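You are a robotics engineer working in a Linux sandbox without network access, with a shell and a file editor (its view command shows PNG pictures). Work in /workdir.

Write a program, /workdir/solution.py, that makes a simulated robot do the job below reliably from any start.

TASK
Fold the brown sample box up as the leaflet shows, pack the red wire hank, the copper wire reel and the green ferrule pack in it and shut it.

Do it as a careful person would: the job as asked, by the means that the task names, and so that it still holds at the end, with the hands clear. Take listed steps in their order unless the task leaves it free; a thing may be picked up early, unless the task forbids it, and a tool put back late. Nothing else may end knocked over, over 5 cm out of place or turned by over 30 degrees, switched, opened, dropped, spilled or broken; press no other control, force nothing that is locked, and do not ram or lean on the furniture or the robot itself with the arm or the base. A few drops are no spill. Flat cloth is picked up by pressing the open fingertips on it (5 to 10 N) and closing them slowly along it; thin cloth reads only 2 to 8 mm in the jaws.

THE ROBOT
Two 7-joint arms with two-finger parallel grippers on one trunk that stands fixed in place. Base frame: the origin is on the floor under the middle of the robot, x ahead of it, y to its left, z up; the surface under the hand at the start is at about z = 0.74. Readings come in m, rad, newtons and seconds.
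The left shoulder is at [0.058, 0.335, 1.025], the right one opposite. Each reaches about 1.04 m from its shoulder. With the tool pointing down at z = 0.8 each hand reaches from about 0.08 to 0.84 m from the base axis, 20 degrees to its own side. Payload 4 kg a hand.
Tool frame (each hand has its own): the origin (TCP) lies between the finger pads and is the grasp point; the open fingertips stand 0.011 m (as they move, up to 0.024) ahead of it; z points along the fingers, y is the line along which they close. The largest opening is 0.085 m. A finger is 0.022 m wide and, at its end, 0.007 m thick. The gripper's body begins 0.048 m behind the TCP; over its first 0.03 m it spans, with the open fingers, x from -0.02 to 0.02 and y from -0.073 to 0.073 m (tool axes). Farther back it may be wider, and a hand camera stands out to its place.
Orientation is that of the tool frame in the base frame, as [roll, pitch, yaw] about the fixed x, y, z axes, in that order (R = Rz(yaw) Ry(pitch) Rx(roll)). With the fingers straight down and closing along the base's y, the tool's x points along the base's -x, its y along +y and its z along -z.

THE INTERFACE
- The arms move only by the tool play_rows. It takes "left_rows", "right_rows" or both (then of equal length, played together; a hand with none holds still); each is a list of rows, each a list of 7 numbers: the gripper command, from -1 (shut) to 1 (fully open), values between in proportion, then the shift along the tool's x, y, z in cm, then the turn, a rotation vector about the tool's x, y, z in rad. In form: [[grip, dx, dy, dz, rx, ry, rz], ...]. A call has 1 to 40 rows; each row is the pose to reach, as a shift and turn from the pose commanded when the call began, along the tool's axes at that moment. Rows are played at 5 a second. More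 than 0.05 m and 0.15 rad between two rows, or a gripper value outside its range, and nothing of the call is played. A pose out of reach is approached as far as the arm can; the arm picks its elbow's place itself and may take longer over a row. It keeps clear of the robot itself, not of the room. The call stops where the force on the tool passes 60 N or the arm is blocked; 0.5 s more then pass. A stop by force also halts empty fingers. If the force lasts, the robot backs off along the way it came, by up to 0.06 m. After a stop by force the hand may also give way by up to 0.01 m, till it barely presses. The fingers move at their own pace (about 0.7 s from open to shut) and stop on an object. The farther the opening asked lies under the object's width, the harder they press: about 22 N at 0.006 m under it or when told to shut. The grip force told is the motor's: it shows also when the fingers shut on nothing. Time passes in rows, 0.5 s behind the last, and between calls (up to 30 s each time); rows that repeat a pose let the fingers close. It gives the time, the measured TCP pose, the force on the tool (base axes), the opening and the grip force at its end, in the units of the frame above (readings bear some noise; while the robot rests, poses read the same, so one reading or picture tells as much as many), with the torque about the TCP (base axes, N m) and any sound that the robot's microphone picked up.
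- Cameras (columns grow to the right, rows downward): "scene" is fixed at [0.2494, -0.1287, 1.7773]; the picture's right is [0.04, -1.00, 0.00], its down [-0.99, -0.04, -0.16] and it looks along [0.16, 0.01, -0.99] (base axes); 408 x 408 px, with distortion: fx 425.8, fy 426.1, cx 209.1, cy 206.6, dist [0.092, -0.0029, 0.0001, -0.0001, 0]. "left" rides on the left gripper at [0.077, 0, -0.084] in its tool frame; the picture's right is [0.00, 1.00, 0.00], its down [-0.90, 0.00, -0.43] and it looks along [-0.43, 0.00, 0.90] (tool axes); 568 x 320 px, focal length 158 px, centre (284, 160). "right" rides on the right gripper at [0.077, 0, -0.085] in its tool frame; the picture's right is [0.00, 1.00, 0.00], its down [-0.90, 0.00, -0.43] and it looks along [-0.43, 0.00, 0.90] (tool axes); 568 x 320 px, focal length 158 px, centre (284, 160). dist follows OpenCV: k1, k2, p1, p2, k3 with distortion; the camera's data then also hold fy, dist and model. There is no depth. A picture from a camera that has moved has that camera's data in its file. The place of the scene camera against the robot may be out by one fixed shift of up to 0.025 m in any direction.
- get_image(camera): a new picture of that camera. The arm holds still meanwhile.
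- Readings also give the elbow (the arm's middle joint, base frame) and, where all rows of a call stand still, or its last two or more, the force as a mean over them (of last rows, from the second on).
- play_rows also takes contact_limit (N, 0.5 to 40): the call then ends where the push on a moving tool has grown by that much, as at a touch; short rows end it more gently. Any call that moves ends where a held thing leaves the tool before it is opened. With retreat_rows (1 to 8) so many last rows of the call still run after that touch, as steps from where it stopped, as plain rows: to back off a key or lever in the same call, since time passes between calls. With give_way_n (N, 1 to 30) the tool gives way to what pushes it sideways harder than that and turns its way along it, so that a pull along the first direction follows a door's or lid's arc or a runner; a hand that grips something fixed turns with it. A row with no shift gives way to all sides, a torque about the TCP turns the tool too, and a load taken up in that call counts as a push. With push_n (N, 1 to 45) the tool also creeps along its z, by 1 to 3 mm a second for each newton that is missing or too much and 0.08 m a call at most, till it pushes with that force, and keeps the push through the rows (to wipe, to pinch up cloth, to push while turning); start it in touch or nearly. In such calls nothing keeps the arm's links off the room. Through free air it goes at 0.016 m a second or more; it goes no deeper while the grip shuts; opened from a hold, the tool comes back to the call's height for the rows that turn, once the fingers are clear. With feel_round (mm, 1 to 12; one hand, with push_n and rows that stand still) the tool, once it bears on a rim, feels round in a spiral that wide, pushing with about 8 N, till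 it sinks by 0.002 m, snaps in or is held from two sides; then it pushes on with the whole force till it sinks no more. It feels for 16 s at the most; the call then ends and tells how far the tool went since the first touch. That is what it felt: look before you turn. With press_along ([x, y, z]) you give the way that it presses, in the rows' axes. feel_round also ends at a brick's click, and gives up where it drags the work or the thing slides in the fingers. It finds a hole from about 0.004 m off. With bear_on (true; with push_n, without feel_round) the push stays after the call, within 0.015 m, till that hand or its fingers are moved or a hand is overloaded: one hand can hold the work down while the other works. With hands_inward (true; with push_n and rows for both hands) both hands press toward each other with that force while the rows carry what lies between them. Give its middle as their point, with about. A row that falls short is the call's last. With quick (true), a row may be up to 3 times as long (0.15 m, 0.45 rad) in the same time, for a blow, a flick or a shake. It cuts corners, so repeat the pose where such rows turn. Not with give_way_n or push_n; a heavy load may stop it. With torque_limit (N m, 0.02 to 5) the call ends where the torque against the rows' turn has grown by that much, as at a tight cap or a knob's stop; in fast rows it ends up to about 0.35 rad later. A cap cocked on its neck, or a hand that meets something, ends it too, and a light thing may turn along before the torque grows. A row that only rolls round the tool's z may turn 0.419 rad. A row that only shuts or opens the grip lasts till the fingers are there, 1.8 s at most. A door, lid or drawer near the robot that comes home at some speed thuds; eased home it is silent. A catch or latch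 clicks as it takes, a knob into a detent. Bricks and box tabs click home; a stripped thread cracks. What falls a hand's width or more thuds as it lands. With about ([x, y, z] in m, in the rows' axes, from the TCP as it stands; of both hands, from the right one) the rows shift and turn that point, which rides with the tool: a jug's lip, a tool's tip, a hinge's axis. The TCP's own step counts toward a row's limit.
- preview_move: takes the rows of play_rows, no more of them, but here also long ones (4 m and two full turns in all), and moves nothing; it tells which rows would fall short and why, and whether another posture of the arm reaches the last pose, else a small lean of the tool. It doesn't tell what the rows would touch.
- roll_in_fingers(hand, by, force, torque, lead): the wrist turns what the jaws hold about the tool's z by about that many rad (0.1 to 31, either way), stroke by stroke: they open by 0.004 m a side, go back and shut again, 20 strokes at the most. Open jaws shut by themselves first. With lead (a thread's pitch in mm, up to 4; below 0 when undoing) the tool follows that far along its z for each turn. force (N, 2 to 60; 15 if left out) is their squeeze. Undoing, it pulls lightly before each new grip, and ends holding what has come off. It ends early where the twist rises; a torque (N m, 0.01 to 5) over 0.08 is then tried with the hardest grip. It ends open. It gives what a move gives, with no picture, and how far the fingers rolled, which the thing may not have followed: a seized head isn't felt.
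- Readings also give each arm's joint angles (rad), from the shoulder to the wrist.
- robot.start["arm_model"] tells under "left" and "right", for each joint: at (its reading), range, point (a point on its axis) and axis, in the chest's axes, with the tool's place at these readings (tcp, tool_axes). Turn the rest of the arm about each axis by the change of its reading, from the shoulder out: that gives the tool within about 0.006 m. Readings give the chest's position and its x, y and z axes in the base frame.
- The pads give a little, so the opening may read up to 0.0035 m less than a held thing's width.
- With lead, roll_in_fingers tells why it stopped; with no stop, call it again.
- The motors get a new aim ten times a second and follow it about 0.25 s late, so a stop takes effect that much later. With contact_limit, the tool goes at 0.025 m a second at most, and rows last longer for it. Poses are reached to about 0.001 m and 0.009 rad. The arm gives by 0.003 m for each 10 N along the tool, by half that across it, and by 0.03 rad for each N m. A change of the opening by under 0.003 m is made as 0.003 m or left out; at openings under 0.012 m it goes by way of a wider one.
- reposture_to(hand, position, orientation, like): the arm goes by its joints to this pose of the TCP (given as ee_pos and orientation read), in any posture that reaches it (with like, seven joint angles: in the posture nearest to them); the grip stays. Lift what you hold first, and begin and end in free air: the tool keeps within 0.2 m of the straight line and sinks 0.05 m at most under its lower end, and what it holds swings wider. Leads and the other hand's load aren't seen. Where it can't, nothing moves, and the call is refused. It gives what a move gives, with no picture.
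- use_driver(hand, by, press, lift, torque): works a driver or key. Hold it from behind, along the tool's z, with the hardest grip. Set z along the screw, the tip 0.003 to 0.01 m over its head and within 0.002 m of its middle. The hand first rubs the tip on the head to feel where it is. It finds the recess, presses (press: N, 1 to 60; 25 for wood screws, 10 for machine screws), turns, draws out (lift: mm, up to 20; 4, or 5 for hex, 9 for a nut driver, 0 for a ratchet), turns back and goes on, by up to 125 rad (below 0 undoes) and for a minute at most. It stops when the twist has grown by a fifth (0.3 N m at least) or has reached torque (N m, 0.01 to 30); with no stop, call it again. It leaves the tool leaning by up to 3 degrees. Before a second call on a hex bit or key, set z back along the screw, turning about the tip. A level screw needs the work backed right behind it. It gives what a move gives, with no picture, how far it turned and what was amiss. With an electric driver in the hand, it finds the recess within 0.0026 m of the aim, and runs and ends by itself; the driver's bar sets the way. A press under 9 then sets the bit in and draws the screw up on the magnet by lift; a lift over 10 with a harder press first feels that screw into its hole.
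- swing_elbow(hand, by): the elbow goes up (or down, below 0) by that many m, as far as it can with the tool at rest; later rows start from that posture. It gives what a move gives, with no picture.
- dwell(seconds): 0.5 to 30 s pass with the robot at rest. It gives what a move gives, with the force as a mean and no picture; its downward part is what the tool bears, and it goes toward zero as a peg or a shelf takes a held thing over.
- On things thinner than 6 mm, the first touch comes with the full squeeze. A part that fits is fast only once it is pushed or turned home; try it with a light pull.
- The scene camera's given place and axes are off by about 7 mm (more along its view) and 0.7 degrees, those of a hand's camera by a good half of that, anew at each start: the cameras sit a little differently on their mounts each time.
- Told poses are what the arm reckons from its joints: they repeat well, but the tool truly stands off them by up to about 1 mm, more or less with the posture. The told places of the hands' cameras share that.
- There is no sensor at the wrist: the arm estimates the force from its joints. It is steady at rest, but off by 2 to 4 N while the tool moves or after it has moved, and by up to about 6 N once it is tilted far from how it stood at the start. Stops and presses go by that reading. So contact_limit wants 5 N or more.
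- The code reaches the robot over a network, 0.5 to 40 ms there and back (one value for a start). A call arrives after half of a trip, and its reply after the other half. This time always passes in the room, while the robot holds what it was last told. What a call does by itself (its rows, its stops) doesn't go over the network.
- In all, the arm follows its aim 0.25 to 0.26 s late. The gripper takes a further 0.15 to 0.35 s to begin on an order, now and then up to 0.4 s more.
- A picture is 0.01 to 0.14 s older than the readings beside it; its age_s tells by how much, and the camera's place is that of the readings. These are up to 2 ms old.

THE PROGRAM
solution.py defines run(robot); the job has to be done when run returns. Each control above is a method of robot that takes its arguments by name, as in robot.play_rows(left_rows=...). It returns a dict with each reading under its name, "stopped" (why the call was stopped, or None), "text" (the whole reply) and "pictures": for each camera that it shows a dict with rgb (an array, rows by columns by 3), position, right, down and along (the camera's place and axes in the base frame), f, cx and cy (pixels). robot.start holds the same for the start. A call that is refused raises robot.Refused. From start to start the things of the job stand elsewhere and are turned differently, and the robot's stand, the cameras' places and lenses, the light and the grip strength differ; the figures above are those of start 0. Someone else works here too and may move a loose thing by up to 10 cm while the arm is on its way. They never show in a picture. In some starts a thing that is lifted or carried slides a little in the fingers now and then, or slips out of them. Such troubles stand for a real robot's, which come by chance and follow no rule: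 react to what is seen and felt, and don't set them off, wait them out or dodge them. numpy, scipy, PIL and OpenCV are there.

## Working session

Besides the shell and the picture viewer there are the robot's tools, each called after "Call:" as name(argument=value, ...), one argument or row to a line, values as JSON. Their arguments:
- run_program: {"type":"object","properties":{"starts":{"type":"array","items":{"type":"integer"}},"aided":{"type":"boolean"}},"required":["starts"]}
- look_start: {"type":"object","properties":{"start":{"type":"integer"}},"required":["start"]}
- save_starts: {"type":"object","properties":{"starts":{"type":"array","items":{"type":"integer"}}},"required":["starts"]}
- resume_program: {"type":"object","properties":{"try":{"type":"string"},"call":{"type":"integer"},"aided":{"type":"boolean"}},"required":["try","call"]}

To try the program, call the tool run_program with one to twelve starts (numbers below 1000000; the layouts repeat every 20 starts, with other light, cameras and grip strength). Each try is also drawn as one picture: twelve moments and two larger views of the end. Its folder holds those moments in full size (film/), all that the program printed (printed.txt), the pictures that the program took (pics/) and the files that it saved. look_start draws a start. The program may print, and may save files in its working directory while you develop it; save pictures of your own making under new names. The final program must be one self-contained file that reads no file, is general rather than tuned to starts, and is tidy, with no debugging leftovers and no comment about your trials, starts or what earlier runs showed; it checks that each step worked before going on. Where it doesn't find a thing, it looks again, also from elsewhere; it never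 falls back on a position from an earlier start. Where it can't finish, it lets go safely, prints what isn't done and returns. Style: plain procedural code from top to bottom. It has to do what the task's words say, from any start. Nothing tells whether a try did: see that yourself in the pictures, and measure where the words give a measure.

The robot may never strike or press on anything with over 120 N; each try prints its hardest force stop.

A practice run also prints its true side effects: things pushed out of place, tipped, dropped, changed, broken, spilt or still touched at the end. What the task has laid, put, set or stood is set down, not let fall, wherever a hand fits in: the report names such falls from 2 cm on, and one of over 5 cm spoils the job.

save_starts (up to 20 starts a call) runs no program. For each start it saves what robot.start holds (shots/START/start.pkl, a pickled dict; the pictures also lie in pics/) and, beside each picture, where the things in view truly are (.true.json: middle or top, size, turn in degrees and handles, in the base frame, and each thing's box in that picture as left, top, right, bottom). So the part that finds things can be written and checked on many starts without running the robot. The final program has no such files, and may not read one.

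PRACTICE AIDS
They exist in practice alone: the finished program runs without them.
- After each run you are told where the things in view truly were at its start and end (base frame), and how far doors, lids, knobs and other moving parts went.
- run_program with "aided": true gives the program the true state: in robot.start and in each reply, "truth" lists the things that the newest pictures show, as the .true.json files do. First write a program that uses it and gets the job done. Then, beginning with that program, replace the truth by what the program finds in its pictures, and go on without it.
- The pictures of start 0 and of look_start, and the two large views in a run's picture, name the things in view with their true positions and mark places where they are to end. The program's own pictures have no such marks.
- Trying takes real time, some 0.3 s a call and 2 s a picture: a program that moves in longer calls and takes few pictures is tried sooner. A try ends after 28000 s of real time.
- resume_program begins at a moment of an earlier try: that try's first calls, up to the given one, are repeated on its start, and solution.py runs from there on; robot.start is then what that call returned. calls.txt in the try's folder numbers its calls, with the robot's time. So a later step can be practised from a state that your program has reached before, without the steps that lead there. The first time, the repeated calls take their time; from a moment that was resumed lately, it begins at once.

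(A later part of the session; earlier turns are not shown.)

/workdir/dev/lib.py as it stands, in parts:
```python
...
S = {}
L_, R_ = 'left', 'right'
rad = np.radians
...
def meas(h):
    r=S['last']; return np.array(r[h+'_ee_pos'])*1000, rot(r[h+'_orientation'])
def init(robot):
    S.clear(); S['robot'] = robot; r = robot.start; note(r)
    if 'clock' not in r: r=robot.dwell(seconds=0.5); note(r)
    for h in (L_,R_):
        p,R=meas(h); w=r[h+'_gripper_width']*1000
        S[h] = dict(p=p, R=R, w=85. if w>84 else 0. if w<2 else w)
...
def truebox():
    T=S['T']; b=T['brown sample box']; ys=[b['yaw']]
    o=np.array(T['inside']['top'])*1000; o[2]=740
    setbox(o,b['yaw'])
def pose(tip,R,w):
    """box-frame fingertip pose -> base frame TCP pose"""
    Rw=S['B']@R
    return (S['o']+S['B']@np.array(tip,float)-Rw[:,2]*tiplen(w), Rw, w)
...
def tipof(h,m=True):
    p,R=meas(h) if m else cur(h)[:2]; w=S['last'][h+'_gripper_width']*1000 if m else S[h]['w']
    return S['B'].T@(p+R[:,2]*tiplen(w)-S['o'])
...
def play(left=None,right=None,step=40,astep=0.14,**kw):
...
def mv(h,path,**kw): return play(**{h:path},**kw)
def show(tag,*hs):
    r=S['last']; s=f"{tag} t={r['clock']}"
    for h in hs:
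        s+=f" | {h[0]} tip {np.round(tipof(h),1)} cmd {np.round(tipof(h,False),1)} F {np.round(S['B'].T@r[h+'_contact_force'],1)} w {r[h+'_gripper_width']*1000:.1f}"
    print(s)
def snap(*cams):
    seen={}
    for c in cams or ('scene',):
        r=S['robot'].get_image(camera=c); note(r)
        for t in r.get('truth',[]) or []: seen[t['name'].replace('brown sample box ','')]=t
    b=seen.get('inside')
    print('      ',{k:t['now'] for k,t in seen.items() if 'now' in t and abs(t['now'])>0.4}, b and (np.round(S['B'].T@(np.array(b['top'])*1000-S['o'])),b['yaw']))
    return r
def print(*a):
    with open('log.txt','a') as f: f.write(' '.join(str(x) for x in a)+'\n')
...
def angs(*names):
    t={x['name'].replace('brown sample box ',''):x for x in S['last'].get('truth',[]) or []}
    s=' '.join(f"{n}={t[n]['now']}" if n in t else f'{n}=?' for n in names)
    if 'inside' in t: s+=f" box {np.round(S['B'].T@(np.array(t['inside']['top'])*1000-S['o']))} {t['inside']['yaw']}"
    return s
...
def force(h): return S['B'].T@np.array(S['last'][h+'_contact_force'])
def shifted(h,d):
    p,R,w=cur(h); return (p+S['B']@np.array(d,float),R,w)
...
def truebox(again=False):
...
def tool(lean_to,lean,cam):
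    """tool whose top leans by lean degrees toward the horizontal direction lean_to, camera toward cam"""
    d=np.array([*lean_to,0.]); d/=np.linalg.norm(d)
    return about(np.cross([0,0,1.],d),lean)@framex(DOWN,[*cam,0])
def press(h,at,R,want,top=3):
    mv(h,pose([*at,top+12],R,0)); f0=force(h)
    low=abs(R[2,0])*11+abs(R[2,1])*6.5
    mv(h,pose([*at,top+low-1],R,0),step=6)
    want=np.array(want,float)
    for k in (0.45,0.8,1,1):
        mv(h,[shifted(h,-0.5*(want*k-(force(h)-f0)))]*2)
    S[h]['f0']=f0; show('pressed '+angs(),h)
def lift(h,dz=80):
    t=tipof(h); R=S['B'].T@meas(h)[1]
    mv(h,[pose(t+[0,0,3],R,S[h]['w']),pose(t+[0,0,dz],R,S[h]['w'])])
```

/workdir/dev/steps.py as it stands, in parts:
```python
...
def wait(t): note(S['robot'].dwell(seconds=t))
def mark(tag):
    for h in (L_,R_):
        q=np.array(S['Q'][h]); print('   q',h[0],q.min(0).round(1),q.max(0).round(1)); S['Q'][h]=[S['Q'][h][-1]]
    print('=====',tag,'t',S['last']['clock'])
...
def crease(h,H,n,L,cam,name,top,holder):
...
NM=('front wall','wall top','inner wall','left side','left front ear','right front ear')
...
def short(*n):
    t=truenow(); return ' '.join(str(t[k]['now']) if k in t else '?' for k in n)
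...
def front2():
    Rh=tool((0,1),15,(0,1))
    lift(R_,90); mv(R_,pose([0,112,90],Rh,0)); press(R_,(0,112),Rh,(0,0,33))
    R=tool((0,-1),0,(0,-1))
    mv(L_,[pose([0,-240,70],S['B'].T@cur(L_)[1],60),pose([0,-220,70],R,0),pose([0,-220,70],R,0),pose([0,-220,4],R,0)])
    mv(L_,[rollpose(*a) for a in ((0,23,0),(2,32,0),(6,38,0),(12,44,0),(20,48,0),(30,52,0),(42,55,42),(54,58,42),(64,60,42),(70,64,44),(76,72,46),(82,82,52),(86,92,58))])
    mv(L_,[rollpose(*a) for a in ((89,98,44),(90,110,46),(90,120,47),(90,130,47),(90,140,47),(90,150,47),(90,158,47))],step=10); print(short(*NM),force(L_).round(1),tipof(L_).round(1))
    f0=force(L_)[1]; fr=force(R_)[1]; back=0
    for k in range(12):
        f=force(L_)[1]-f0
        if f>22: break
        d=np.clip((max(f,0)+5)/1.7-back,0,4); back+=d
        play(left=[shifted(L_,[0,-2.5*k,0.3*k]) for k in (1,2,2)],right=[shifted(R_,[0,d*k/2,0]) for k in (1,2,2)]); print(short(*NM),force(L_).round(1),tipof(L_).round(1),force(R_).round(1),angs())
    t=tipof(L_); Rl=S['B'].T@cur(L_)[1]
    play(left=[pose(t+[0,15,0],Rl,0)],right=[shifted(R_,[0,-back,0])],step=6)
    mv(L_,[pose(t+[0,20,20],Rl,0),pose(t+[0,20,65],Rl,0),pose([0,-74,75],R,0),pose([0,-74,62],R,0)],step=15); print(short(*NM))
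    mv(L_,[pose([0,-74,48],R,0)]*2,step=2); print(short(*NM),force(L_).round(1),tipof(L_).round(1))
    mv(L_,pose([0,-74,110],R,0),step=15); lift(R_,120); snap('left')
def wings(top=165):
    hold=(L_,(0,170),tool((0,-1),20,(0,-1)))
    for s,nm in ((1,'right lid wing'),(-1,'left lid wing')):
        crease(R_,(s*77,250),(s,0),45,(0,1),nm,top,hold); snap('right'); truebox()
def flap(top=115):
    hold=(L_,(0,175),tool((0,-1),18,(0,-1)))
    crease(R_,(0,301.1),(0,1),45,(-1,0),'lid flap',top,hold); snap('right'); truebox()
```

```bash
cd /workdir; ./lg; ./pv s=1
```

```text
/workdir/runs/029_start2
box [425.6 -62.2] 177.62 6
pressed box [-0. -0. 3.] 178.0 t=204.0 | r tip [ 0.7 20.6 5.4] cmd [ 4.4 23. -10.6] F [ 3.9 -0.2 33.7] w 0.0
push 2.2 5.9 16.0 fw=-0.0 wt=0.8 iw=-0.0 box [-0. -0. 3.] 178.0 t=207.1 | l tip [ -0.2 -166.6 1.5] cmd [ -0. -153.4 0.3] F [ -2.6 -20. 2.3] w 63.2
top fw=-0.2 wt=6.1 iw=53.5 box [-0. -0. 3.] 178.0 t=210.8 | l tip [ 0. -142.6 44.4] cmd [ -0. -134.2 37.3] F [ 2.6 -12.8 12.2] w 62.8
out fw=0.9 wt=1.3 iw=24.0 box [-0. -0. 3.] 178.0
pressed box [-0. -0. 3.] 178.0 t=222.9 | r tip [ 0.2 112.2 4.6] cmd [ 3.6 112.4 -9.7] F [ 1.5 -0.4 31.1] w 0.0
46.0 2.7 50.4 89.1 92.9 92.7 [-1.1 0.7 -1.8] [ 0.1 -52.3 11.6]
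46.0 2.7 50.4 89.1 92.9 92.7 [-1.2 0.8 -1.1] [ 0.5 -57.8 11.8] [-0.3 -5.7 29.8] box [-0. -0. 3.] 178.0
46.0 2.7 50.4 89.1 92.9 92.7 [-0.9 0.9 -1.7] [ 0.1 -62.6 13.4] [-0.2 -5.6 29.8] box [-0. -0. 3.] 178.0
46.0 2.7 50.4 89.1 92.9 92.7 [-1.2 0.5 -1. ] [ 0.3 -67.2 13.4] [-0.2 -5.7 29.8] box [-0. -0. 3.] 178.0
46.0 2.7 50.4 89.1 92.9 92.7 [-2. 0.7 -0.8] [ 0.1 -72.8 13.8] [-0.2 -5.6 29.8] box [-0. -0. 3.] 178.0
46.0 2.7 50.4 89.1 92.9 92.7 [-2.5 0.3 -1.3] [ 1. -77.6 14.3] [-0.3 -5.6 29.6] box [-0. -0. 3.] 178.0
46.0 2.7 50.4 89.1 92.9 92.7 [-3. 0.3 -1.8] [ 0.9 -82.4 14.6] [-0.2 -5.5 29.8] box [-0. -0. 3.] 178.0
46.0 2.7 50.4 89.1 92.9 92.7 [-1.8 0.7 -1.2] [ 0.7 -86.9 15.7] [-0.2 -5.6 29.8] box [-0. -0. 3.] 178.0
45.2 2.7 50.4 89.1 92.9 92.7 [-1.3 0.5 -1.9] [ 0.3 -92.4 16.1] [-0.3 -5.5 29.8] box [-0. -0. 3.] 178.0
38.9 2.7 50.3 89.1 92.9 92.7 [-0.7 0.5 -1.6] [ 0.4 -97.6 16.8] [-0.2 -5.5 29.7] box [-0. -0. 3.] 178.0
33.8 2.7 50.2 89.1 92.9 92.7 [-0.4 0.1 -1.8] [ 0.3 -102.7 17.2] [-0.2 -5.6 29.7] box [-0. -0. 3.] 178.0
30.6 2.7 50.1 89.1 92.9 92.7 [-1. -0. -2.] [ 0.7 -107.2 18. ] [-0.2 -5.5 29.8] box [-0. -0. 3.] 178.0
27.7 2.7 50.1 89.1 92.9 92.7 [-1.4 -0.1 -1.2] [ -0.1 -112.4 18.7] [-0.2 -5.4 29.8] box [-0. -0. 3.] 178.0
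34.9 2.7 50.1 89.1 92.9 92.7
34.9 2.7 50.1 89.1 92.9 92.7 [ 0. 0. -0.6] [ 0.8 -74.6 49.2]
 {'iw': 50.0, 'Lfe': 92.9, 'Rfe': 92.7, 'fw': 35.0, 'Lbe': 90.6, 'Rbe': 94.5, 'Lside': 89.1, 'Rside': 90.7} (array([ 1., -0., 3.]), 178.0)
box [424.9 -62.2] 177.43 6
 q l [ 0.4 0.5 -0.2 1.5 -0.3 0.5 -2.2] [ 1.1 0.9 0.4 2. 0. 1. -0.5]
 q r [ 0.1 0.4 -0.1 1.7 -0.7 0.3 -1.6] [ 0.5 0.7 0.2 2.2 -0.5 0.8 -1.1]
===== front t 255.6
 TEXT ['Rhand out of reach, approached as far as the arm can: row 3 (row 3: joint 4, 7 at its end (1 is at the shoulder); short by 0.004 m and 0.017 rad)']
pressed box [-0. 1. 3.] 178.0 t=269.9 | l tip [ -0.5 170.1 6. ] cmd [ 3.7 163. -20.8] F [ 3.8 -3.9 29.4] w 0.0
push 2.6 0.5 16.0 Rwing=0.3 box [-0. 1. 3.] 178.0 t=272.9 | r tip [ 76.4 250.2 5.6] cmd [ 76.1 250. 6.3] F [ 1.9 -0.6 0. ] w 60.0
top Rwing=0.3 box [-0. 1. 3.] 178.0 t=276.6 | r tip [ 61.2 249.6 28.8] cmd [ 61.6 250. 29.2] F [ 2.3 -1.1 -0.4] w 60.0
out Rwing=0.3 box [-0. 1. 3.] 178.0
held Rwing=0.3 box [-0. 1. 3.] 178.0 t=294.0 | r tip [ 18.6 250. 12.3] cmd [ 18.5 250. 12.8] F [ 1.9 0.1 -0.7] w 60.0
end Rwing=0.3 box [ 1. -0. 3.] 177.0
 {'Lbe': 90.6, 'Rbe': 94.5, 'Rside': 90.7, 'Lside': 89.0, 'Rfe': 92.6, 'Lfe': 92.8} (array([ 1., -0., 3.]), 177.0)
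box [424.1 -62.1] 177.43 5
pressed box [-1. 1. 3.] 178.0 t=309.2 | l tip [ 0.4 171.2 6. ] cmd [ 4.4 164.4 -20.5] F [ 4.6 -5.5 30.1] w 0.0
push 1.4 8.4 13.3 Lwing=2.0 box [-2. 2. 3.] 177.0 t=312.2 | r tip [-89.1 251.6 3.5] cmd [-78.8 250. 0.3] F [-15.7 1.1 -0.8] w 62.0
top Lwing=52.8 box [-3. 2. 3.] 176.0 t=316.0 | r tip [-71.1 251.8 37.3] cmd [-62.9 250. 31.5] F [-10.1 4.5 5.7] w 61.6
out Lwing=23.6 box [-3. 2. 3.] 176.0
held Lwing=155.9 box [-3. 2. 3.] 176.0 t=332.9 | r tip [-18.5 248.8 16.1] cmd [-18.5 250. 12.8] F [ 0.2 -2.1 4. ] w 60.0
end Lwing=92.5 box [-3. 2. 3.] 176.0
 {'Lwing': 92.5, 'Lbe': 90.6, 'Rbe': 94.4, 'Rside': 90.7, 'Lside': 89.0, 'Rfe': 92.6, 'Lfe': 92.8} (array([-3., 2., 3.]), 176.0)
box [427.2 -63.7] 176.49 5
 q l [ 0.9 0.6 0.1 1.3 -0.6 0.6 -2.1] [ 1. 0.9 0.4 1.6 -0.3 0.9 -1.9]
 q r [-0.7 0.2 -0.9 1.7 -0.5 0. -3.1] [ 0.4 0.9 0.4 2.5 1.4 1. -1.4]
===== wings t 337.6
pressed box [-1. 0. 3.] 176.0 t=350.5 | l tip [ -0.5 176.2 5.5] cmd [ 3.9 169.4 -20.1] F [ 3.7 -3.9 27.7] w 0.0
push 1.7 8.4 13.3 flap=0.0 box [-1. 0. 3.] 176.0 t=353.5 | r tip [ 0.1 314.7 1.6] cmd [ 0. 302.9 0.6] F [-0.1 19.1 0.2] w 62.4
top flap=55.8 box [-1. 0. 3.] 176.0 t=357.3 | r tip [ 0.2 294.7 38.1] cmd [ 0. 287. 31.5] F [ 2.1 13. 14.1] w 62.4
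out flap=24.8 box [-1. 1. 3.] 176.0
held flap=113.0 box [-1. 1. 3.] 176.0 t=374.2 | r tip [ 1. 260.1 32.1] cmd [ 0. 259.9 31.4] F [2.2 2.3 0.5] w 60.4
end flap=65.8 box [-1. 1. 3.] 176.0
 {'flap': 65.8, 'Lwing': 92.5, 'Lbe': 90.5, 'Rbe': 94.4, 'Rside': 90.7, 'Lside': 89.0, 'Lfe': 92.8, 'Rfe': 92.6} (array([-1., 1., 3.]), 176.0)
box [427.8 -64.7] 176.32 5
 q l [ 1. 0.8 0.2 1.3 -0.6 0.7 -2.1] [ 1. 1. 0.2 1.4 -0.5 0.9 -2. ]
 q r [-1. 0.7 -1.3 1.8 0.5 0.8 -2.2] [-0.5 1. -0.8 2.1 1.2 1. -0.8]
===== flap t 378.9
125 255.6 s play_rows
166 337.6 s get_image
186 378.9 s get_image
/workdir/runs/029_start2 ['159_left.png', '181_right.png', '204_right.png', '226_right.png']
```

```bash
cd /workdir; sed -n '95,101p' runs/029_start2/calls.txt; python3 - <<'EOF'
s=open('dev/lib.py').read()
s=s.replace("pose(t+[0,0,dz],R,S[h]['w'])])\n","pose(t+[0,0,dz],R,S[h]['w'])])\n    if np.linalg.norm(meas(h)[0]-S[h]['p'])>3: S[h]['p'],S[h]['R']=meas(h); print('resync',h)\n")
open('dev/lib.py','w').write(s)
s=open('dev/steps.py').read()
s=s.replace("(82,82,52),(86,92,58))])","(82,82,50),(86,92,54))])")
s=s.replace("((89,98,44),(90,110,46),(90,120,47),(90,130,47),(90,140,47),(90,150,47),(90,158,47))","((89,98,38),(90,110,39),(90,120,40),(90,130,40),(90,140,40),(90,150,40),(90,158,40))")
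s=s.replace("if f>22: break","if f>27: break")
old=s[s.index("def wings("):s.index("def flap(")]
new='''def wings(top=167):
    crease(L_,(77,213),(1,0),45,(0,-1),'right lid wing',top,(R_,(0,276),tool((0,1),30,(0,1)))); snap('left'); truebox()
    mv(L_,pose([0,100,120],tool((0,-1),20,(0,-1)),0))
    crease(R_,(-77,250),(-1,0),45,(0,1),'left lid wing',top,(L_,(0,170),tool((0,-1),20,(0,-1)))); snap('right'); truebox()
'''
s=s.replace(old,new)
open('dev/steps.py','w').write(s)
EOF
cat > dev/e11.py <<'EOF'
def run(robot):
    init(robot); truebox()
    front2(); truebox(); mark('front')
    wings(); mark('wings')
    flap(); mark('flap')
EOF
cat dev/lib.py dev/steps.py dev/e11.py > solution.py
```

```text
95 210.8 s play_rows
96 212.3 s play_rows
97 214.7 s play_rows
98 216.0 s play_rows
99 217.2 s play_rows
100 218.3 s play_rows
101 219.2 s play_rows
```

Call:
resume_program(
  try="runs/029_start2",
  call=97,
  aided=true,
)

```text
start 2: the program ran to its end; ended at 377 s after 88 calls; force stops 0; side effects: none; picture: runs/030_start2/film.png
truly, at the start (base frame, m): brown sample box middle [0.397, -0.123, 0.741], turned 167.0 degrees; red wire hank middle [0.341, 0.248, 0.749], turned -125.0 degrees; brown sample box inside top [0.396, -0.125, 0.743], turned 167.0 degrees; copper wire reel middle [0.562, 0.245, 0.75], turned -82.0 degrees; green ferrule pack middle [0.432, 0.335, 0.75], turned 104.0 degrees; brown sample box left side middle [0.502, -0.147, 0.741], turned to -0.0 degrees (shut 90.0, open 0.0); brown sample box front wall middle [0.422, -0.013, 0.741], turned to -0.0 degrees (shut 90.0, open 0.0); brown sample box left front ear middle [0.527, -0.038, 0.741], turned to -0.0 degrees (shut 90.0, open 0.0); brown sample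 box wall top middle [0.428, 0.016, 0.741], turned to -0.0 degrees (shut 90.0, open 0.0); brown sample box inner wall middle [0.435, 0.045, 0.741], turned to -0.0 degrees (shut 90.0, open 0.0); brown sample box right side middle [0.291, -0.099, 0.741], turned to -0.0 degrees (shut 90.0, open 0.0); brown sample box back wall middle [0.371, -0.234, 0.741], turned to -0.0 degrees (shut 90.0, open 0.0); brown sample box right front ear middle [0.316, 0.011, 0.741], turned to -0.0 degrees (shut 90.0, open 0.0); brown sample box left back ear middle [0.477, -0.257, 0.741], turned to 0.0 degrees (shut 90.0, open 0.0); brown sample box right back ear middle [0.266, -0.209, 0.741], turned to 0.0 degrees (shut 90.0, open 0.0); leaflet middle [0.767, -0.045, 0.873], turned -90.0 degrees
truly, at the end (base frame, m): brown sample box middle [0.429, -0.052, 0.742], turned 176.0 degrees; red wire hank middle [0.341, 0.248, 0.749], turned -125.0 degrees; brown sample box inside top [0.429, -0.054, 0.743], turned 176.0 degrees; copper wire reel middle [0.562, 0.245, 0.75], turned -82.0 degrees; green ferrule pack middle [0.432, 0.335, 0.75], turned 104.0 degrees; brown sample box lid flap middle [0.406, -0.364, 0.761], turned to 64.4 degrees (shut 90.0, open 0.0); brown sample box lid middle [0.413, -0.273, 0.741], turned to 0.1 degrees (shut 90.0, open 0.0); brown sample box back wall middle [0.421, -0.165, 0.742], turned to -0.1 degrees (shut 90.0, open 0.0); brown sample box right lid wing middle [0.337, -0.271, 0.762], turned to 93.1 degrees (shut 90.0, open 0.0); brown sample box left lid wing middle [0.488, -0.282, 0.762], turned to 94.6 degrees (shut 90.0, open 0.0); brown sample box right back ear middle [0.371, -0.129, 0.768], turned to 94.4 degrees (shut 90.0, open 0.0);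 brown sample box left back ear middle [0.475, -0.139, 0.768], turned to 90.5 degrees (shut 90.0, open 0.0); brown sample box right side middle [0.348, -0.046, 0.768], turned to 91.1 degrees (shut 90.0, open 0.0); brown sample box left side middle [0.51, -0.058, 0.768], turned to 90.4 degrees (shut 90.0, open 0.0); brown sample box right front ear middle [0.384, 0.035, 0.767], turned to 89.4 degrees (shut 90.0, open 0.0); brown sample box left front ear middle [0.487, 0.028, 0.768], turned to 88.6 degrees (shut 90.0, open 0.0)
truly, parts that move: brown sample box left side turns from 90 (shut) to 0 (open) degrees: -0 at the start, -0 to 90.6 on the way, 90.4 at the end; brown sample box front wall turns from 90 (shut) to 0 (open) degrees: -0 at the start, -0.2 to 90.7 on the way, 50.3 at the end; brown sample box left front ear turns from 90 (shut) to 0 (open) degrees: -0 at the start, -0 to 93 on the way, 88.6 at the end; brown sample box wall top turns from 90 (shut) to 0 (open) degrees: -0 at the start, -0 to 57.9 on the way, 31.4 at the end; brown sample box inner wall turns from 90 (shut) to 0 (open) degrees: -0 at the start, -0 to 137.5 on the way, 77.8 at the end; brown sample box right side turns from 90 (shut) to 0 (open) degrees: -0 at the start, -0 to 91.2 on the way, 91.1 at the end; brown sample box back wall turns from 90 (shut) to 0 (open) degrees: -0 at the start, -2.1 to 2.7 on the way, -0.1 at the end; brown sample box right front ear turns from 90 (shut) to 0 (open) degrees: -0 at the start, -0 to 92.8 on the way, 89.4 at the end
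```

```bash
cd /workdir; ./lg; ./pv s=1
```

```text
/workdir/runs/030_start2
box [425.6 -62.1] 177.62 6
resync right
pressed box [ 1. -1. 3.] 178.0 t=222.9 | r tip [ -0.4 112.3 4.5] cmd [ 4.3 113.5 -8.9] F [ 0.2 -1.4 30.5] w 0.0
90.0 14.9 135.8 89.4 89.6 89.6 [-1.3 3.5 -2. ] [ 0.2 -52.1 17.1]
90.5 16.0 137.5 89.5 89.9 90.0 [-1.9 6. -2. ] [ 0.9 -54.9 17.9] [ 0.1 -6.3 29.8] box [ 1. -1. 3.] 178.0
90.5 18.9 136.8 89.7 89.9 90.1 [-2.5 9.5 -3. ] [ 1. -56.9 19. ] [-0. -8.8 29.3] box [ 1. -1. 3.] 178.0
90.6 23.6 135.5 89.8 90.0 90.2 [-2.1 13.4 -3.4] [ 1. -59.6 19.1] [ -0.2 -11.2 29.1] box [ 1. -1. 3.] 178.0
90.7 31.9 132.8 90.1 90.1 90.2 [-3.4 15.8 -3.2] [ 1. -62.3 20.4] [ -1.3 -15.5 28.1] box [ 1. -1. 4.] 178.0
90.7 44.1 128.5 90.4 90.1 90.1 [-3.2 17.1 -4.1] [ 1.1 -66.5 20.8] [ -1.1 -15.7 27.6] box [ 1. -1. 6.] 178.0
90.7 55.4 123.8 90.6 90.0 90.0 [-3.1 18.8 -5.1] [ 1.1 -70. 21.5] [ -1.2 -15.8 28. ] box [ 1. -1. 7.] 178.0
90.6 57.1 122.2 90.6 90.0 90.0 [-2.1 24.6 -6.8] [ 1.8 -70.4 22.1] [ -0.1 -16.9 28.5] box [ 2. -1. 7.] 178.0
90.6 57.5 121.8 90.6 90.0 89.9 [-1.4 24.8 -5.9] [ 2.2 -74.5 23. ] [ 1.5 -15.5 29.5] box [ 2. -5. 9.] 178.0
90.6 57.8 121.6 90.6 89.9 89.9 [-1.4 27.9 -5.6] [ 1.9 -77.7 24.3] [ 1. -15.9 29. ] box [ 2. -9. 10.] 178.0
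90.6 57.9 121.5 90.6 89.9 89.9 [-1.8 31.6 -6.1] [ 2. -79.4 25.8] [ 0.7 -20.6 28.5] box [ 2. -10. 11.] 178.0
50.3 31.4 78.1 90.5 88.7 89.4
50.3 31.4 78.1 90.5 88.7 89.4 [-0.1 -0.1 -1.1] [ -0.1 -73.4 47.8]
 {'iw': 78.0, 'wt': 31.4, 'Lfe': 88.7, 'Rfe': 89.4, 'Lbe': 90.6, 'Rbe': 94.5, 'Lside': 90.5, 'Rside': 91.2} (array([ 2., -11., 3.]), 178.0)
box [424.3 -51.2] 177.62 6
 q l [ 0.4 0.6 -0.1 1.5 -0.3 0.5 -2.2] [ 1.1 0.9 0.4 2. 0. 1. -0.5]
 q r [ 0.1 0.4 -0.1 2. -0.7 0.3 -1.5] [ 0.4 0.7 0.2 2.2 -0.5 0.7 -1.1]
===== front t 253.6
pressed box [ 0. -0. 3.] 178.0 t=266.4 | r tip [ -0.1 276.1 7.2] cmd [ 2.9 276.9 -7. ] F [ 1.3 -0.5 33.4] w 0.0
push 1.5 5.1 16.0 Rwing=0.1 box [-1. -0. 3.] 178.0 t=269.4 | l tip [ 90.3 214.5 1.1] cmd [ 76.1 213. 0.1] F [15.8 -4.7 2.5] w 62.4
top Rwing=47.6 box [-3. 1. 3.] 177.0 t=273.2 | l tip [ 74.4 214.3 34.1] cmd [ 61.6 213. 29.2] F [14.5 -6.2 7.6] w 62.8
out Rwing=20.6 box [-3. 1. 3.] 177.0
held Rwing=156.9 box [-3. 1. 3.] 177.0 t=290.1 | l tip [ 17.7 214.8 16.1] cmd [ 18.2 213. 11.8] F [-0.2 1.5 3.5] w 60.8
end Rwing=93.1 box [-2. 2. 3.] 177.0
 {'Rwing': 93.1, 'Rbe': 94.4, 'Lbe': 90.6, 'Rside': 91.2, 'Lside': 90.5, 'Rfe': 89.4, 'iw': 77.9} (array([-2., 2., 3.]), 177.0)
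box [426.2 -52.7] 176.49 5
pressed box [-1. 0. 3.] 177.0 t=308.3 | l tip [ 0.5 171.6 5.6] cmd [ 4.6 163.9 -18. ] F [ 4.5 -5.2 29.3] w 0.0
push -0.3 10.1 11.1 Lwing=2.7 box [-2. 1. 3.] 176.0 t=311.4 | r tip [-90.7 250.6 3.3] cmd [-81. 250. 0.2] F [-13.1 0.4 -0.2] w 62.0
top Lwing=55.9 box [-2. 1. 3.] 176.0 t=315.1 | r tip [-70.7 251.4 38.5] cmd [-64. 250. 33.4] F [-7.7 0.3 4.3] w 61.6
out Lwing=25.2 box [-2. 1. 3.] 176.0
held Lwing=159.4 box [-3. 1. 3.] 176.0 t=331.9 | r tip [-18.1 249.1 14.7] cmd [-18.2 250. 11.8] F [ 2.1 -1.7 3.8] w 60.4
end Lwing=94.6 box [-3. 1. 3.] 176.0
 {'Lwing': 94.6, 'Rbe': 94.4, 'Rwing': 93.1, 'Lbe': 90.5, 'Rside': 91.2, 'Lside': 90.5, 'Rfe': 89.4, 'iw': 77.8} (array([-3., 1., 3.]), 176.0)
box [429. -53.7] 175.83 5
 q l [ 0.9 0.6 0.1 0.8 -0.6 0.6 -2.5] [ 1.4 1.1 0.4 1.6 -0.3 1.3 -1.9]
 q r [-0.4 0.4 0. 1.7 -0.9 0.6 -1.4] [ 0.5 0.8 0.6 2.1 -0.4 1. -0.4]
===== wings t 336.5
pressed box [-0. 0. 3.] 176.0 t=349.1 | l tip [ 0.2 176.6 5.3] cmd [ 4.1 169.2 -18.3] F [ 3.3 -3. 30.3] w 0.0
push 1.5 7.3 15.3 flap=0.5 box [-0. 0. 3.] 176.0 t=352.6 | r tip [ 0.2 313.5 1.7] cmd [ 0. 300.9 0.6] F [ 2.2 22.3 -0.4] w 63.2
top flap=53.5 box [-0. 0. 3.] 176.0 t=356.3 | r tip [ 0.4 295.4 36.8] cmd [ -0. 286. 29.8] F [ 6.5 14.5 16.3] w 63.2
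out flap=24.1 box [-0. 0. 3.] 176.0
held flap=110.6 box [-0. 0. 3.] 176.0 t=373.3 | r tip [ 1. 260.7 32.3] cmd [ -0. 259.9 31.4] F [0. 0.8 1.6] w 60.4
end flap=64.4 box [-0. 0. 3.] 176.0
 {'flap': 64.4, 'Rwing': 93.1, 'Lwing': 94.6, 'Rbe': 94.4, 'Lbe': 90.5, 'Rside': 91.1, 'Lside': 90.4, 'Rfe': 89.4, 'Lfe': 88.6} (array([-0., 0., 3.]), 176.0)
box [429. -53.9] 175.85 5
 q l [ 1. 0.8 0.2 1.3 -0.6 0.6 -2.1] [ 1. 1. 0.2 1.4 -0.5 0.9 -2. ]
 q r [-0.2 0.3 0.1 1.8 -0.4 0.3 -1.3] [ 0.5 0.6 0.6 2.2 -0.2 1. 0.4]
===== flap t 377.4
123 253.6 s play_rows
165 336.5 s get_image
185 377.4 s get_image
/workdir/runs/030_start2 ['158_left.png', '180_left.png', '204_right.png', '226_right.png']
```

```bash
cd /workdir; python3 - <<'EOF'
s=open('dev/steps.py').read()
old=s[s.index("    f0=force(L_)[1]; fr="):s.index("    t=tipof(L_); Rl=")]
new='''    f0=force(L_)[1]; back=0; clicks=0
    for limit in (19,26,33):
        for k in range(10):
            f=force(L_)[1]-f0
            if f>limit: break
            d=np.clip((max(f,0)+5)/1.7-back,0,4); back+=d
            r=play(left=[shifted(L_,[0,-2.5*k,0]) for k in (1,2,2)],right=[shifted(R_,[0,d*k/2,0]) for k in (1,2,2)]); print(short(*NM),force(L_).round(1),tipof(L_).round(1),force(R_).round(1),angs())
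            clicks+=r['text'].count('click')
        r=mv(L_,shifted(L_,[0,0,-9]),step=2); clicks+=r['text'].count('click'); print('down',short(*NM),force(L_).round(1),tipof(L_).round(1),angs())
        if clicks: break
        mv(L_,shifted(L_,[0,0,10]),step=3)
'''
s=s.replace(old,new)
s+='''
def vz(a): return np.array([0,np.cos(rad(a)),np.sin(rad(a))])
def lidpt(a,lam,r): return np.array([0,84.9,1.5])+52.9*vz(a)+r*vz(a+lam)
def backup():
    Rh=tool((0,-1),28,(0,-1))
    mv(L_,[pose([0,100,130],Rh,0),pose([0,0,100],Rh,0)]); press(L_,(0,0),Rh,(0,0,15))
    def G(a,fl,w,r=16):
        return pose(lidpt(a,0,163.3)+r*vz(fl),tool((0,1),90-fl,(-1,0)),w)
    mv(R_,[G(0,72,34,100),G(0,72,34,50)]); mv(R_,G(0,72,34),step=12); mv(R_,[G(0,72,0)]*3); show('pinched '+angs('lid flap'),R_)
    for a0,a1 in ((0,30),(30,60),(60,90)):
        mv(R_,[G(a,72+a*0.55,0) for a in np.linspace(a0,a1,9)[1:]]); show(angs('back wall','lid','lid flap'),R_,L_)
    wait(7); snap('scene')
    mv(R_,[G(a,72+a*0.55+(90-a)*0.3,0) for a in np.linspace(90,48,10)[1:]]); show(angs('back wall','lid','lid flap'),R_)
    mv(R_,[G(48,111,40)]*3+[G(48,111,40,100)]); lift(L_,120); snap('scene'); snap('right')
'''
open('dev/steps.py','w').write(s)
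EOF
cat > dev/e11.py <<'EOF'
def run(robot):
    init(robot); truebox()
    front2(); truebox(); mark('front')
    wings(); mark('wings')
    flap(130); mark('flap')
    backup(); mark('back')
EOF
cat dev/lib.py dev/steps.py dev/e11.py > solution.py
```

```text
(no output)
```

Call:
resume_program(
  try="runs/029_start2",
  call=97,
  aided=true,
)

```text
start 2: the program ran to its end; ended at 420 s after 115 calls; force stops 0; side effects: none; picture: runs/031_start2/film.png
truly, at the start (base frame, m): brown sample box middle [0.397, -0.123, 0.741], turned 167.0 degrees; red wire hank middle [0.341, 0.248, 0.749], turned -125.0 degrees; brown sample box inside top [0.396, -0.125, 0.743], turned 167.0 degrees; copper wire reel middle [0.562, 0.245, 0.75], turned -82.0 degrees; green ferrule pack middle [0.432, 0.335, 0.75], turned 104.0 degrees; brown sample box left side middle [0.502, -0.147, 0.741], turned to -0.0 degrees (shut 90.0, open 0.0); brown sample box front wall middle [0.422, -0.013, 0.741], turned to -0.0 degrees (shut 90.0, open 0.0); brown sample box left front ear middle [0.527, -0.038, 0.741], turned to -0.0 degrees (shut 90.0, open 0.0); brown sample box wall top middle [0.428, 0.016, 0.741], turned to -0.0 degrees (shut 90.0, open 0.0); brown sample box inner wall middle [0.435, 0.045, 0.741], turned to -0.0 degrees (shut 90.0, open 0.0); brown sample box right side middle [0.291, -0.099, 0.741], turned to -0.0 degrees (shut 90.0, open 0.0); brown sample box back wall middle [0.371, -0.234, 0.741], turned to -0.0 degrees (shut 90.0, open 0.0); brown sample box right front ear middle [0.316, 0.011, 0.741], turned to -0.0 degrees (shut 90.0, open 0.0); brown sample box left back ear middle [0.477, -0.257, 0.741], turned to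 0.0 degrees (shut 90.0, open 0.0); brown sample box right back ear middle [0.266, -0.209, 0.741], turned to 0.0 degrees (shut 90.0, open 0.0); leaflet middle [0.767, -0.045, 0.873], turned -90.0 degrees
truly, at the end (base frame, m): brown sample box middle [0.429, -0.051, 0.741], turned 176.0 degrees; red wire hank middle [0.341, 0.248, 0.749], turned -125.0 degrees; brown sample box inside top [0.429, -0.053, 0.743], turned 176.0 degrees; copper wire reel middle [0.562, 0.245, 0.75], turned -82.0 degrees; green ferrule pack middle [0.432, 0.335, 0.75], turned 104.0 degrees; brown sample box inner wall middle [0.436, 0.046, 0.798], turned to 77.5 degrees (shut 90.0, open 0.0); brown sample box right side middle [0.348, -0.045, 0.768], turned to 91.1 degrees (shut 90.0, open 0.0); brown sample box lid flap middle [0.409, -0.307, 0.891], turned to 62.4 degrees (shut 90.0, open 0.0); brown sample box left side middle [0.51, -0.057, 0.768], turned to 90.4 degrees (shut 90.0, open 0.0); brown sample box right front ear middle [0.384, 0.036, 0.767], turned to 89.4 degrees (shut 90.0, open 0.0); brown sample box left front ear middle [0.487, 0.029, 0.768], turned to 88.6 degrees (shut 90.0, open 0.0); brown sample box front wall middle [0.437, 0.053, 0.762], turned to 50.2 degrees (shut 90.0, open 0.0); brown sample box right back ear middle [0.371, -0.128, 0.767], turned to 94.4 degrees (shut 90.0, open 0.0); brown sample box left back ear middle [0.474, -0.137, 0.768], turned to 90.5 degrees (shut 90.0, open 0.0); brown sample box back wall middle [0.421, -0.159, 0.757], turned to 36.6 degrees (shut 90.0, open 0.0); brown sample box right lid wing middle [0.339, -0.23, 0.84], turned to 92.8 degrees (shut 90.0, open 0.0)
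truly, parts that move: brown sample box left side turns from 90 (shut) to 0 (open) degrees: -0 at the start, -0 to 90.7 on the way, 90.4 at the end; brown sample box front wall turns from 90 (shut) to 0 (open) degrees: -0 at the start, -0 to 90.7 on the way, 50.2 at the end; brown sample box left front ear turns from 90 (shut) to 0 (open) degrees: -0 at the start, -0 to 93 on the way, 88.6 at the end; brown sample box wall top turns from 90 (shut) to 0 (open) degrees: -0 at the start, -0 to 58.3 on the way, 32.7 at the end; brown sample box inner wall turns from 90 (shut) to 0 (open) degrees: -0 at the start, -0 to 137.5 on the way, 77.5 at the end; brown sample box right side turns from 90 (shut) to 0 (open) degrees: -0 at the start, -0 to 91.3 on the way, 91.1 at the end; brown sample box back wall turns from 90 (shut) to 0 (open) degrees: -0 at the start, -2.6 to 85.2 on the way, 36.6 at the end; brown sample box right front ear turns from 90 (shut) to 0 (open) degrees: -0 at the start, -0 to 92.8 on the way, 89.4 at the end
```

```bash
cd /workdir; ./lg | grep -v '^pressed\|^push\|^top\|^out\|^ q'; ./pv s=1.2 -3 -2 -1
```

```text
/workdir/runs/031_start2
box [425.6 -62.1] 177.62 6
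resync right
89.9 14.9 135.2 89.4 89.6 89.6 [-1.6 3.8 -1.7] [ 0.3 -51.2 17.3]
90.5 16.0 137.5 89.5 89.9 90.0 [-2.9 6.3 -2. ] [ 0.4 -54.6 17.2] [ 0.9 -6.5 32.3] box [ 1. -1. 3.] 178.0
90.6 19.3 136.8 89.7 89.9 90.1 [-2.4 9.8 -2.7] [ 0.5 -56.6 17.6] [ 0.8 -9. 32.1] box [ 1. -1. 3.] 178.0
90.6 24.5 135.2 89.9 90.0 90.2 [-2.1 13.1 -3.5] [ 0.7 -59.1 17.7] [ -0.3 -13.1 31.3] box [ 1. -1. 3.] 178.0
90.7 33.5 132.4 90.1 90.1 90.2 [-3.7 16.7 -3.6] [ 0.6 -62.4 18.1] [ -0.2 -15.3 31.1] box [ 1. -1. 4.] 178.0
90.7 45.7 127.9 90.4 90.0 90.1 [-2.3 15.4 -3.7] [ 0.8 -67. 17.3] [ -0.7 -17. 30.5] box [ 1. -1. 5.] 178.0
90.7 55.7 123.5 90.6 90.0 90.0 [-3.1 17.8 -4.3] [ 0.8 -70.4 18.1] [ -0.6 -16.9 30.6] box [ 1. -1. 6.] 178.0
90.6 57.2 122.1 90.6 90.0 90.0 [-4.1 24. -5.6] [ 0.8 -70.4 19. ] [ -0.7 -17.2 30.8] box [ 1. -1. 6.] 178.0
down 90.6 57.8 121.5 90.7 90.0 90.0 [-0.3 21.6 0.1] [ 0.9 -70.9 12.1] box [ 1. -1. 3.] 178.0
90.6 58.1 121.3 90.7 89.9 89.9 [-0.5 26.5 -5. ] [ 1.3 -72.4 19.9] [ 0.3 -17.3 29.4] box [ 2. -3. 7.] 178.0
90.6 58.2 121.2 90.7 89.9 89.9 [-0.7 27.5 -4.9] [ 1.1 -77.1 20. ] [ 1.2 -16.1 32. ] box [ 1. -8. 8.] 178.0
90.6 58.2 121.2 90.7 89.9 89.9 [-1.2 32.1 -4.9] [ 1.9 -79. 20.5] [ -0.3 -19. 30.3] box [ 2. -9. 9.] 178.0
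down 90.6 58.3 121.1 90.7 89.9 89.9 [ 0.9 29.2 -3.3] [ 1.3 -80.3 12.4] box [ 1. -10. 4.] 178.0
90.5 58.3 121.1 90.7 89.9 89.9 [-1.2 37.3 -6.3] [ 1.8 -79.7 21.7] [ -1.5 -25.7 29.2] box [ 2. -10. 9.] 178.0
down 90.5 58.3 121.1 90.7 89.9 89.9 [-1.2 37.2 -4. ] [ 1.5 -80.7 13.3] box [ 2. -11. 4.] 178.0
50.6 32.9 77.8 90.5 88.6 89.4
50.3 32.9 77.8 90.5 88.6 89.4 [ 0.2 0.3 -0.7] [ 0.2 -73.2 48.3]
 {'iw': 77.8, 'wt': 32.9, 'Lfe': 88.6, 'fw': 50.3, 'Rfe': 89.4, 'Lbe': 90.6, 'Rbe': 94.5, 'Lside': 90.5, 'Rside': 91.2} (array([ 2., -11., 3.]), 178.0)
box [424.3 -51.1] 177.62 6
===== front t 263.6
held Rwing=156.6 box [-4. 1. 3.] 177.0 t=300.7 | l tip [ 18.1 214.3 15.8] cmd [ 18.2 213. 11.8] F [-0.6 1.2 3.4] w 60.8
end Rwing=92.9 box [-3. 1. 3.] 177.0
 {'Rwing': 92.9, 'Rbe': 94.5, 'Lbe': 90.6, 'Rside': 91.2, 'Lside': 90.5, 'Rfe': 89.4, 'iw': 77.7, 'Lfe': 88.6} (array([-3., 1., 3.]), 177.0)
box [426.9 -52.3] 176.77 5
held Lwing=156.3 box [-3. 1. 3.] 175.0 t=343.2 | r tip [-19. 248.7 15. ] cmd [-18.2 250. 11.8] F [ 2.2 -1.5 4.3] w 60.4
end Lwing=92.7 box [-3. 1. 3.] 175.0
 {'Lwing': 92.7, 'Lbe': 90.5, 'Rbe': 94.4, 'Rwing': 92.9, 'Rside': 91.2, 'Lside': 90.4, 'Rfe': 89.4, 'iw': 77.6, 'Lfe': 88.6} (array([-3., 1., 3.]), 175.0)
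box [429.9 -52.5] 175.39 5
===== wings t 348.0
held flap=127.2 box [-0. 0. 3.] 176.0 t=384.1 | r tip [ 0.1 252.7 28. ] cmd [ 0. 253. 27.5] F [-0.2 1.2 0.6] w 60.4
end flap=74.6 box [ 1. -0. 3.] 175.0
 {'flap': 74.6, 'Rwing': 92.9, 'Lbe': 90.5, 'Lwing': 92.7, 'Rbe': 94.4, 'Rside': 91.2, 'Lside': 90.4, 'Rfe': 89.4, 'iw': 77.5, 'Lfe': 88.6} (array([ 1., -0., 3.]), 175.0)
box [429.2 -52.3] 175.56 5
===== flap t 388.1
pinched flap=72.0 box [ 0. -0. 3.] 175.0 t=400.2 | r tip [ 0.8 305.8 16.7] cmd [ -0. 306. 16.7] F [ 0.8 1. -0.7] w 2.8
bw=22.4 lid=10.2 flap=55.4 box [0. 1. 3.] 175.0 t=402.3 | r tip [ 0.8 272. 125.2] cmd [ -0. 272.6 125.6] F [ 1.4 -3.6 -2.8] w 3.2 | l tip [ 1.6 -0.4 7.8] cmd [ 3.3 -0.8 -0. ] F [ 2.3 -1.1 13. ] w 0.0
bw=54.0 lid=8.3 flap=42.5 box [0. 1. 3.] 175.0 t=404.5 | r tip [ 0.5 188.7 204.1] cmd [ -0. 188.9 204.2] F [ 1.7 -2.3 -5. ] w 3.2 | l tip [1.7 0.4 7.5] cmd [ 3.3 -0.8 -0. ] F [ 1.8 -0.2 13. ] w 0.0
bw=85.1 lid=6.7 flap=29.6 box [0. 1. 3.] 176.0 t=406.6 | r tip [ 0.6 77.2 230.8] cmd [ -0. 76.5 231.3] F [-0.2 -0.9 -5.9] w 3.2 | l tip [1.7 0.4 7.6] cmd [ 3.3 -0.8 -0. ] F [ 1.5 -0.4 13.1] w 0.0
 {'flap': 29.5, 'Rside': 91.1, 'Lside': 90.4, 'Rfe': 89.4, 'iw': 77.5, 'Lfe': 88.6, 'fw': 50.2, 'bw': 85.2, 'Rbe': 94.4, 'Lbe': 90.5, 'wt': 32.7, 'lid': 6.4} (array([0., 1., 3.]), 176.0)
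bw=47.0 lid=1.7 flap=62.2 box [0. 1. 3.] 176.0 t=416.5 | r tip [ 0.1 223.5 177.6] cmd [ 0. 223.8 177.1] F [ 2.4 -2.9 -1.2] w 2.8
 {'iw': 77.5, 'Rside': 91.1, 'flap': 62.4, 'Lside': 90.4, 'Rfe': 89.4, 'wt': 32.7, 'Lfe': 88.6, 'fw': 50.2, 'Rbe': 94.4, 'Lbe': 90.5, 'bw': 36.6} (array([0., 1., 3.]), 176.0)
 {'iw': 77.5, 'Rside': 91.1, 'flap': 62.4, 'Lside': 90.4, 'Rfe': 89.4, 'Lfe': 88.6, 'fw': 50.2, 'Rbe': 94.4, 'Lbe': 90.5, 'bw': 36.6, 'Rwing': 92.8} (array([0., 1., 3.]), 176.0)
===== back t 419.8
131 263.6 s get_image
172 348.0 s get_image
192 388.1 s get_image
211 419.8 s get_image
/workdir/runs/031_start2 ['250_scene.png', '254_scene.png', '255_right.png']
```

View /workdir/v.png

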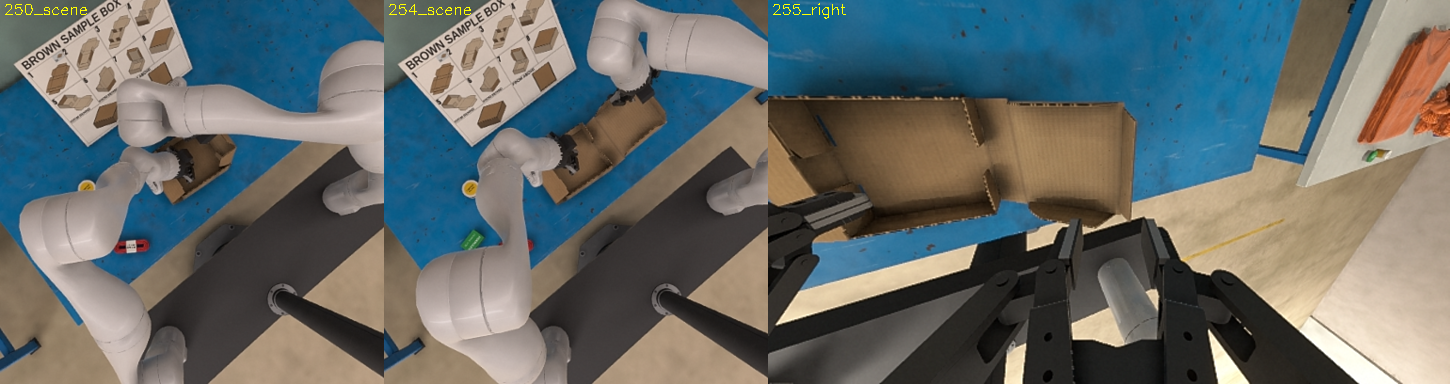

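```bash
cd /workdir; sed -n '106,120p' runs/031_start2/calls.txt | tr '\n' ';'; cat > dev/e12.py <<'EOF'
def run(robot):
    init(robot); truebox(); print(short(*NM),force(L_).round(1),tipof(L_).round(1))
    for k in range(12):
        r=mv(L_,[shifted(L_,[0,0.6,-2.5])]*2); print('down',short(*NM),force(L_).round(1),tipof(L_).round(1),angs())
        if force(L_)[2]>30: break
    t=tipof(L_)
    mv(L_,[shifted(L_,[0,25,15]),shifted(L_,[0,40,25])],step=6); print(short(*NM),force(L_).round(1),tipof(L_).round(1))
EOF
cat dev/lib.py dev/steps.py dev/e12.py > solution.py
```

```text
106 227.1 s play_rows;107 230.2 s play_rows;108 232.4 s play_rows;109 233.5 s play_rows;110 234.6 s play_rows;111 235.8 s play_rows;112 236.9 s play_rows;113 238.1 s play_rows;114 239.2 s play_rows;115 240.3 s play_rows;116 241.9 s play_rows;117 243.2 s play_rows;118 244.4 s play_rows;119 245.5 s play_rows;120 246.7 s play_rows;
```

Call:
resume_program(
  try="runs/031_start2",
  call=115,
  aided=true,
)

```text
start 2: the program ran to its end; ended at 254 s after 13 calls; force stops 0; side effects: sample box inner is still touched; sample box back is still touched; picture: runs/032_start2/film.png
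truly, at the start (base frame, m): brown sample box middle [0.397, -0.123, 0.741], turned 167.0 degrees; red wire hank middle [0.341, 0.248, 0.749], turned -125.0 degrees; brown sample box inside top [0.396, -0.125, 0.743], turned 167.0 degrees; copper wire reel middle [0.562, 0.245, 0.75], turned -82.0 degrees; green ferrule pack middle [0.432, 0.335, 0.75], turned 104.0 degrees; brown sample box left side middle [0.502, -0.147, 0.741], turned to -0.0 degrees (shut 90.0, open 0.0); brown sample box front wall middle [0.422, -0.013, 0.741], turned to -0.0 degrees (shut 90.0, open 0.0); brown sample box left front ear middle [0.527, -0.038, 0.741], turned to -0.0 degrees (shut 90.0, open 0.0); brown sample box wall top middle [0.428, 0.016, 0.741], turned to -0.0 degrees (shut 90.0, open 0.0); brown sample box inner wall middle [0.435, 0.045, 0.741], turned to -0.0 degrees (shut 90.0, open 0.0); brown sample box right side middle [0.291, -0.099, 0.741], turned to -0.0 degrees (shut 90.0, open 0.0); brown sample box back wall middle [0.371, -0.234, 0.741], turned to -0.0 degrees (shut 90.0, open 0.0); brown sample box right front ear middle [0.316, 0.011, 0.741], turned to -0.0 degrees (shut 90.0, open 0.0); brown sample box left back ear middle [0.477, -0.257, 0.741], turned to 0.0 degrees (shut 90.0, open 0.0); brown sample box right back ear middle [0.266, -0.209, 0.741], turned to 0.0 degrees (shut 90.0, open 0.0); leaflet middle [0.767, -0.045, 0.873], turned -90.0 degrees
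truly, at the end (base frame, m): brown sample box middle [0.425, -0.062, 0.741], turned 177.0 degrees; red wire hank middle [0.341, 0.248, 0.749], turned -125.0 degrees; brown sample box inside top [0.425, -0.063, 0.743], turned 177.0 degrees; copper wire reel middle [0.562, 0.245, 0.75], turned -82.0 degrees; green ferrule pack middle [0.432, 0.335, 0.75], turned 104.0 degrees; brown sample box back wall middle [0.42, -0.175, 0.741], turned to -0.1 degrees (shut 90.0, open 0.0); brown sample box inner wall middle [0.428, 0.007, 0.781], turned to 99.9 degrees (shut 90.0, open 0.0); brown sample box front wall middle [0.429, 0.027, 0.768], turned to 85.5 degrees (shut 90.0, open 0.0); brown sample box wall top middle [0.429, 0.027, 0.797], turned to 40.9 degrees (shut 90.0, open 0.0); brown sample box left back ear middle [0.473, -0.147, 0.768], turned to 90.6 degrees (shut 90.0, open 0.0); brown sample box right back ear middle [0.37, -0.14, 0.767], turned to 94.5 degrees (shut 90.0, open 0.0); brown sample box left front ear middle [0.481, 0.019, 0.768], turned to 89.4 degrees (shut 90.0, open 0.0); brown sample box right front ear middle [0.378, 0.024, 0.767], turned to 89.5 degrees (shut 90.0, open 0.0); brown sample box left side middle [0.506, -0.065, 0.768], turned to 90.6 degrees (shut 90.0, open 0.0); brown sample box right side middle [0.344, -0.058, 0.768], turned to 91.3 degrees (shut 90.0, open 0.0); brown sample box lid middle [0.415, -0.283, 0.742], turned to 0.7 degrees (shut 90.0, open 0.0)
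truly, parts that move: brown sample box left side turns from 90 (shut) to 0 (open) degrees: -0 at the start, -0 to 90.7 on the way, 90.6 at the end; brown sample box front wall turns from 90 (shut) to 0 (open) degrees: -0 at the start, -0 to 90.7 on the way, 85.5 at the end; brown sample box left front ear turns from 90 (shut) to 0 (open) degrees: -0 at the start, -0 to 93 on the way, 89.4 at the end; brown sample box wall top turns from 90 (shut) to 0 (open) degrees: -0 at the start, -0 to 59.7 on the way, 40.9 at the end; brown sample box inner wall turns from 90 (shut) to 0 (open) degrees: -0 at the start, -0 to 137.5 on the way, 99.9 at the end; brown sample box right side turns from 90 (shut) to 0 (open) degrees: -0 at the start, -0 to 91.3 on the way, 91.3 at the end; brown sample box back wall turns from 90 (shut) to 0 (open) degrees: -0 at the start, -0.1 to 2.1 on the way, -0.1 at the end; brown sample box right front ear turns from 90 (shut) to 0 (open) degrees: -0 at the start, -0 to 92.8 on the way, 89.5 at the end
```

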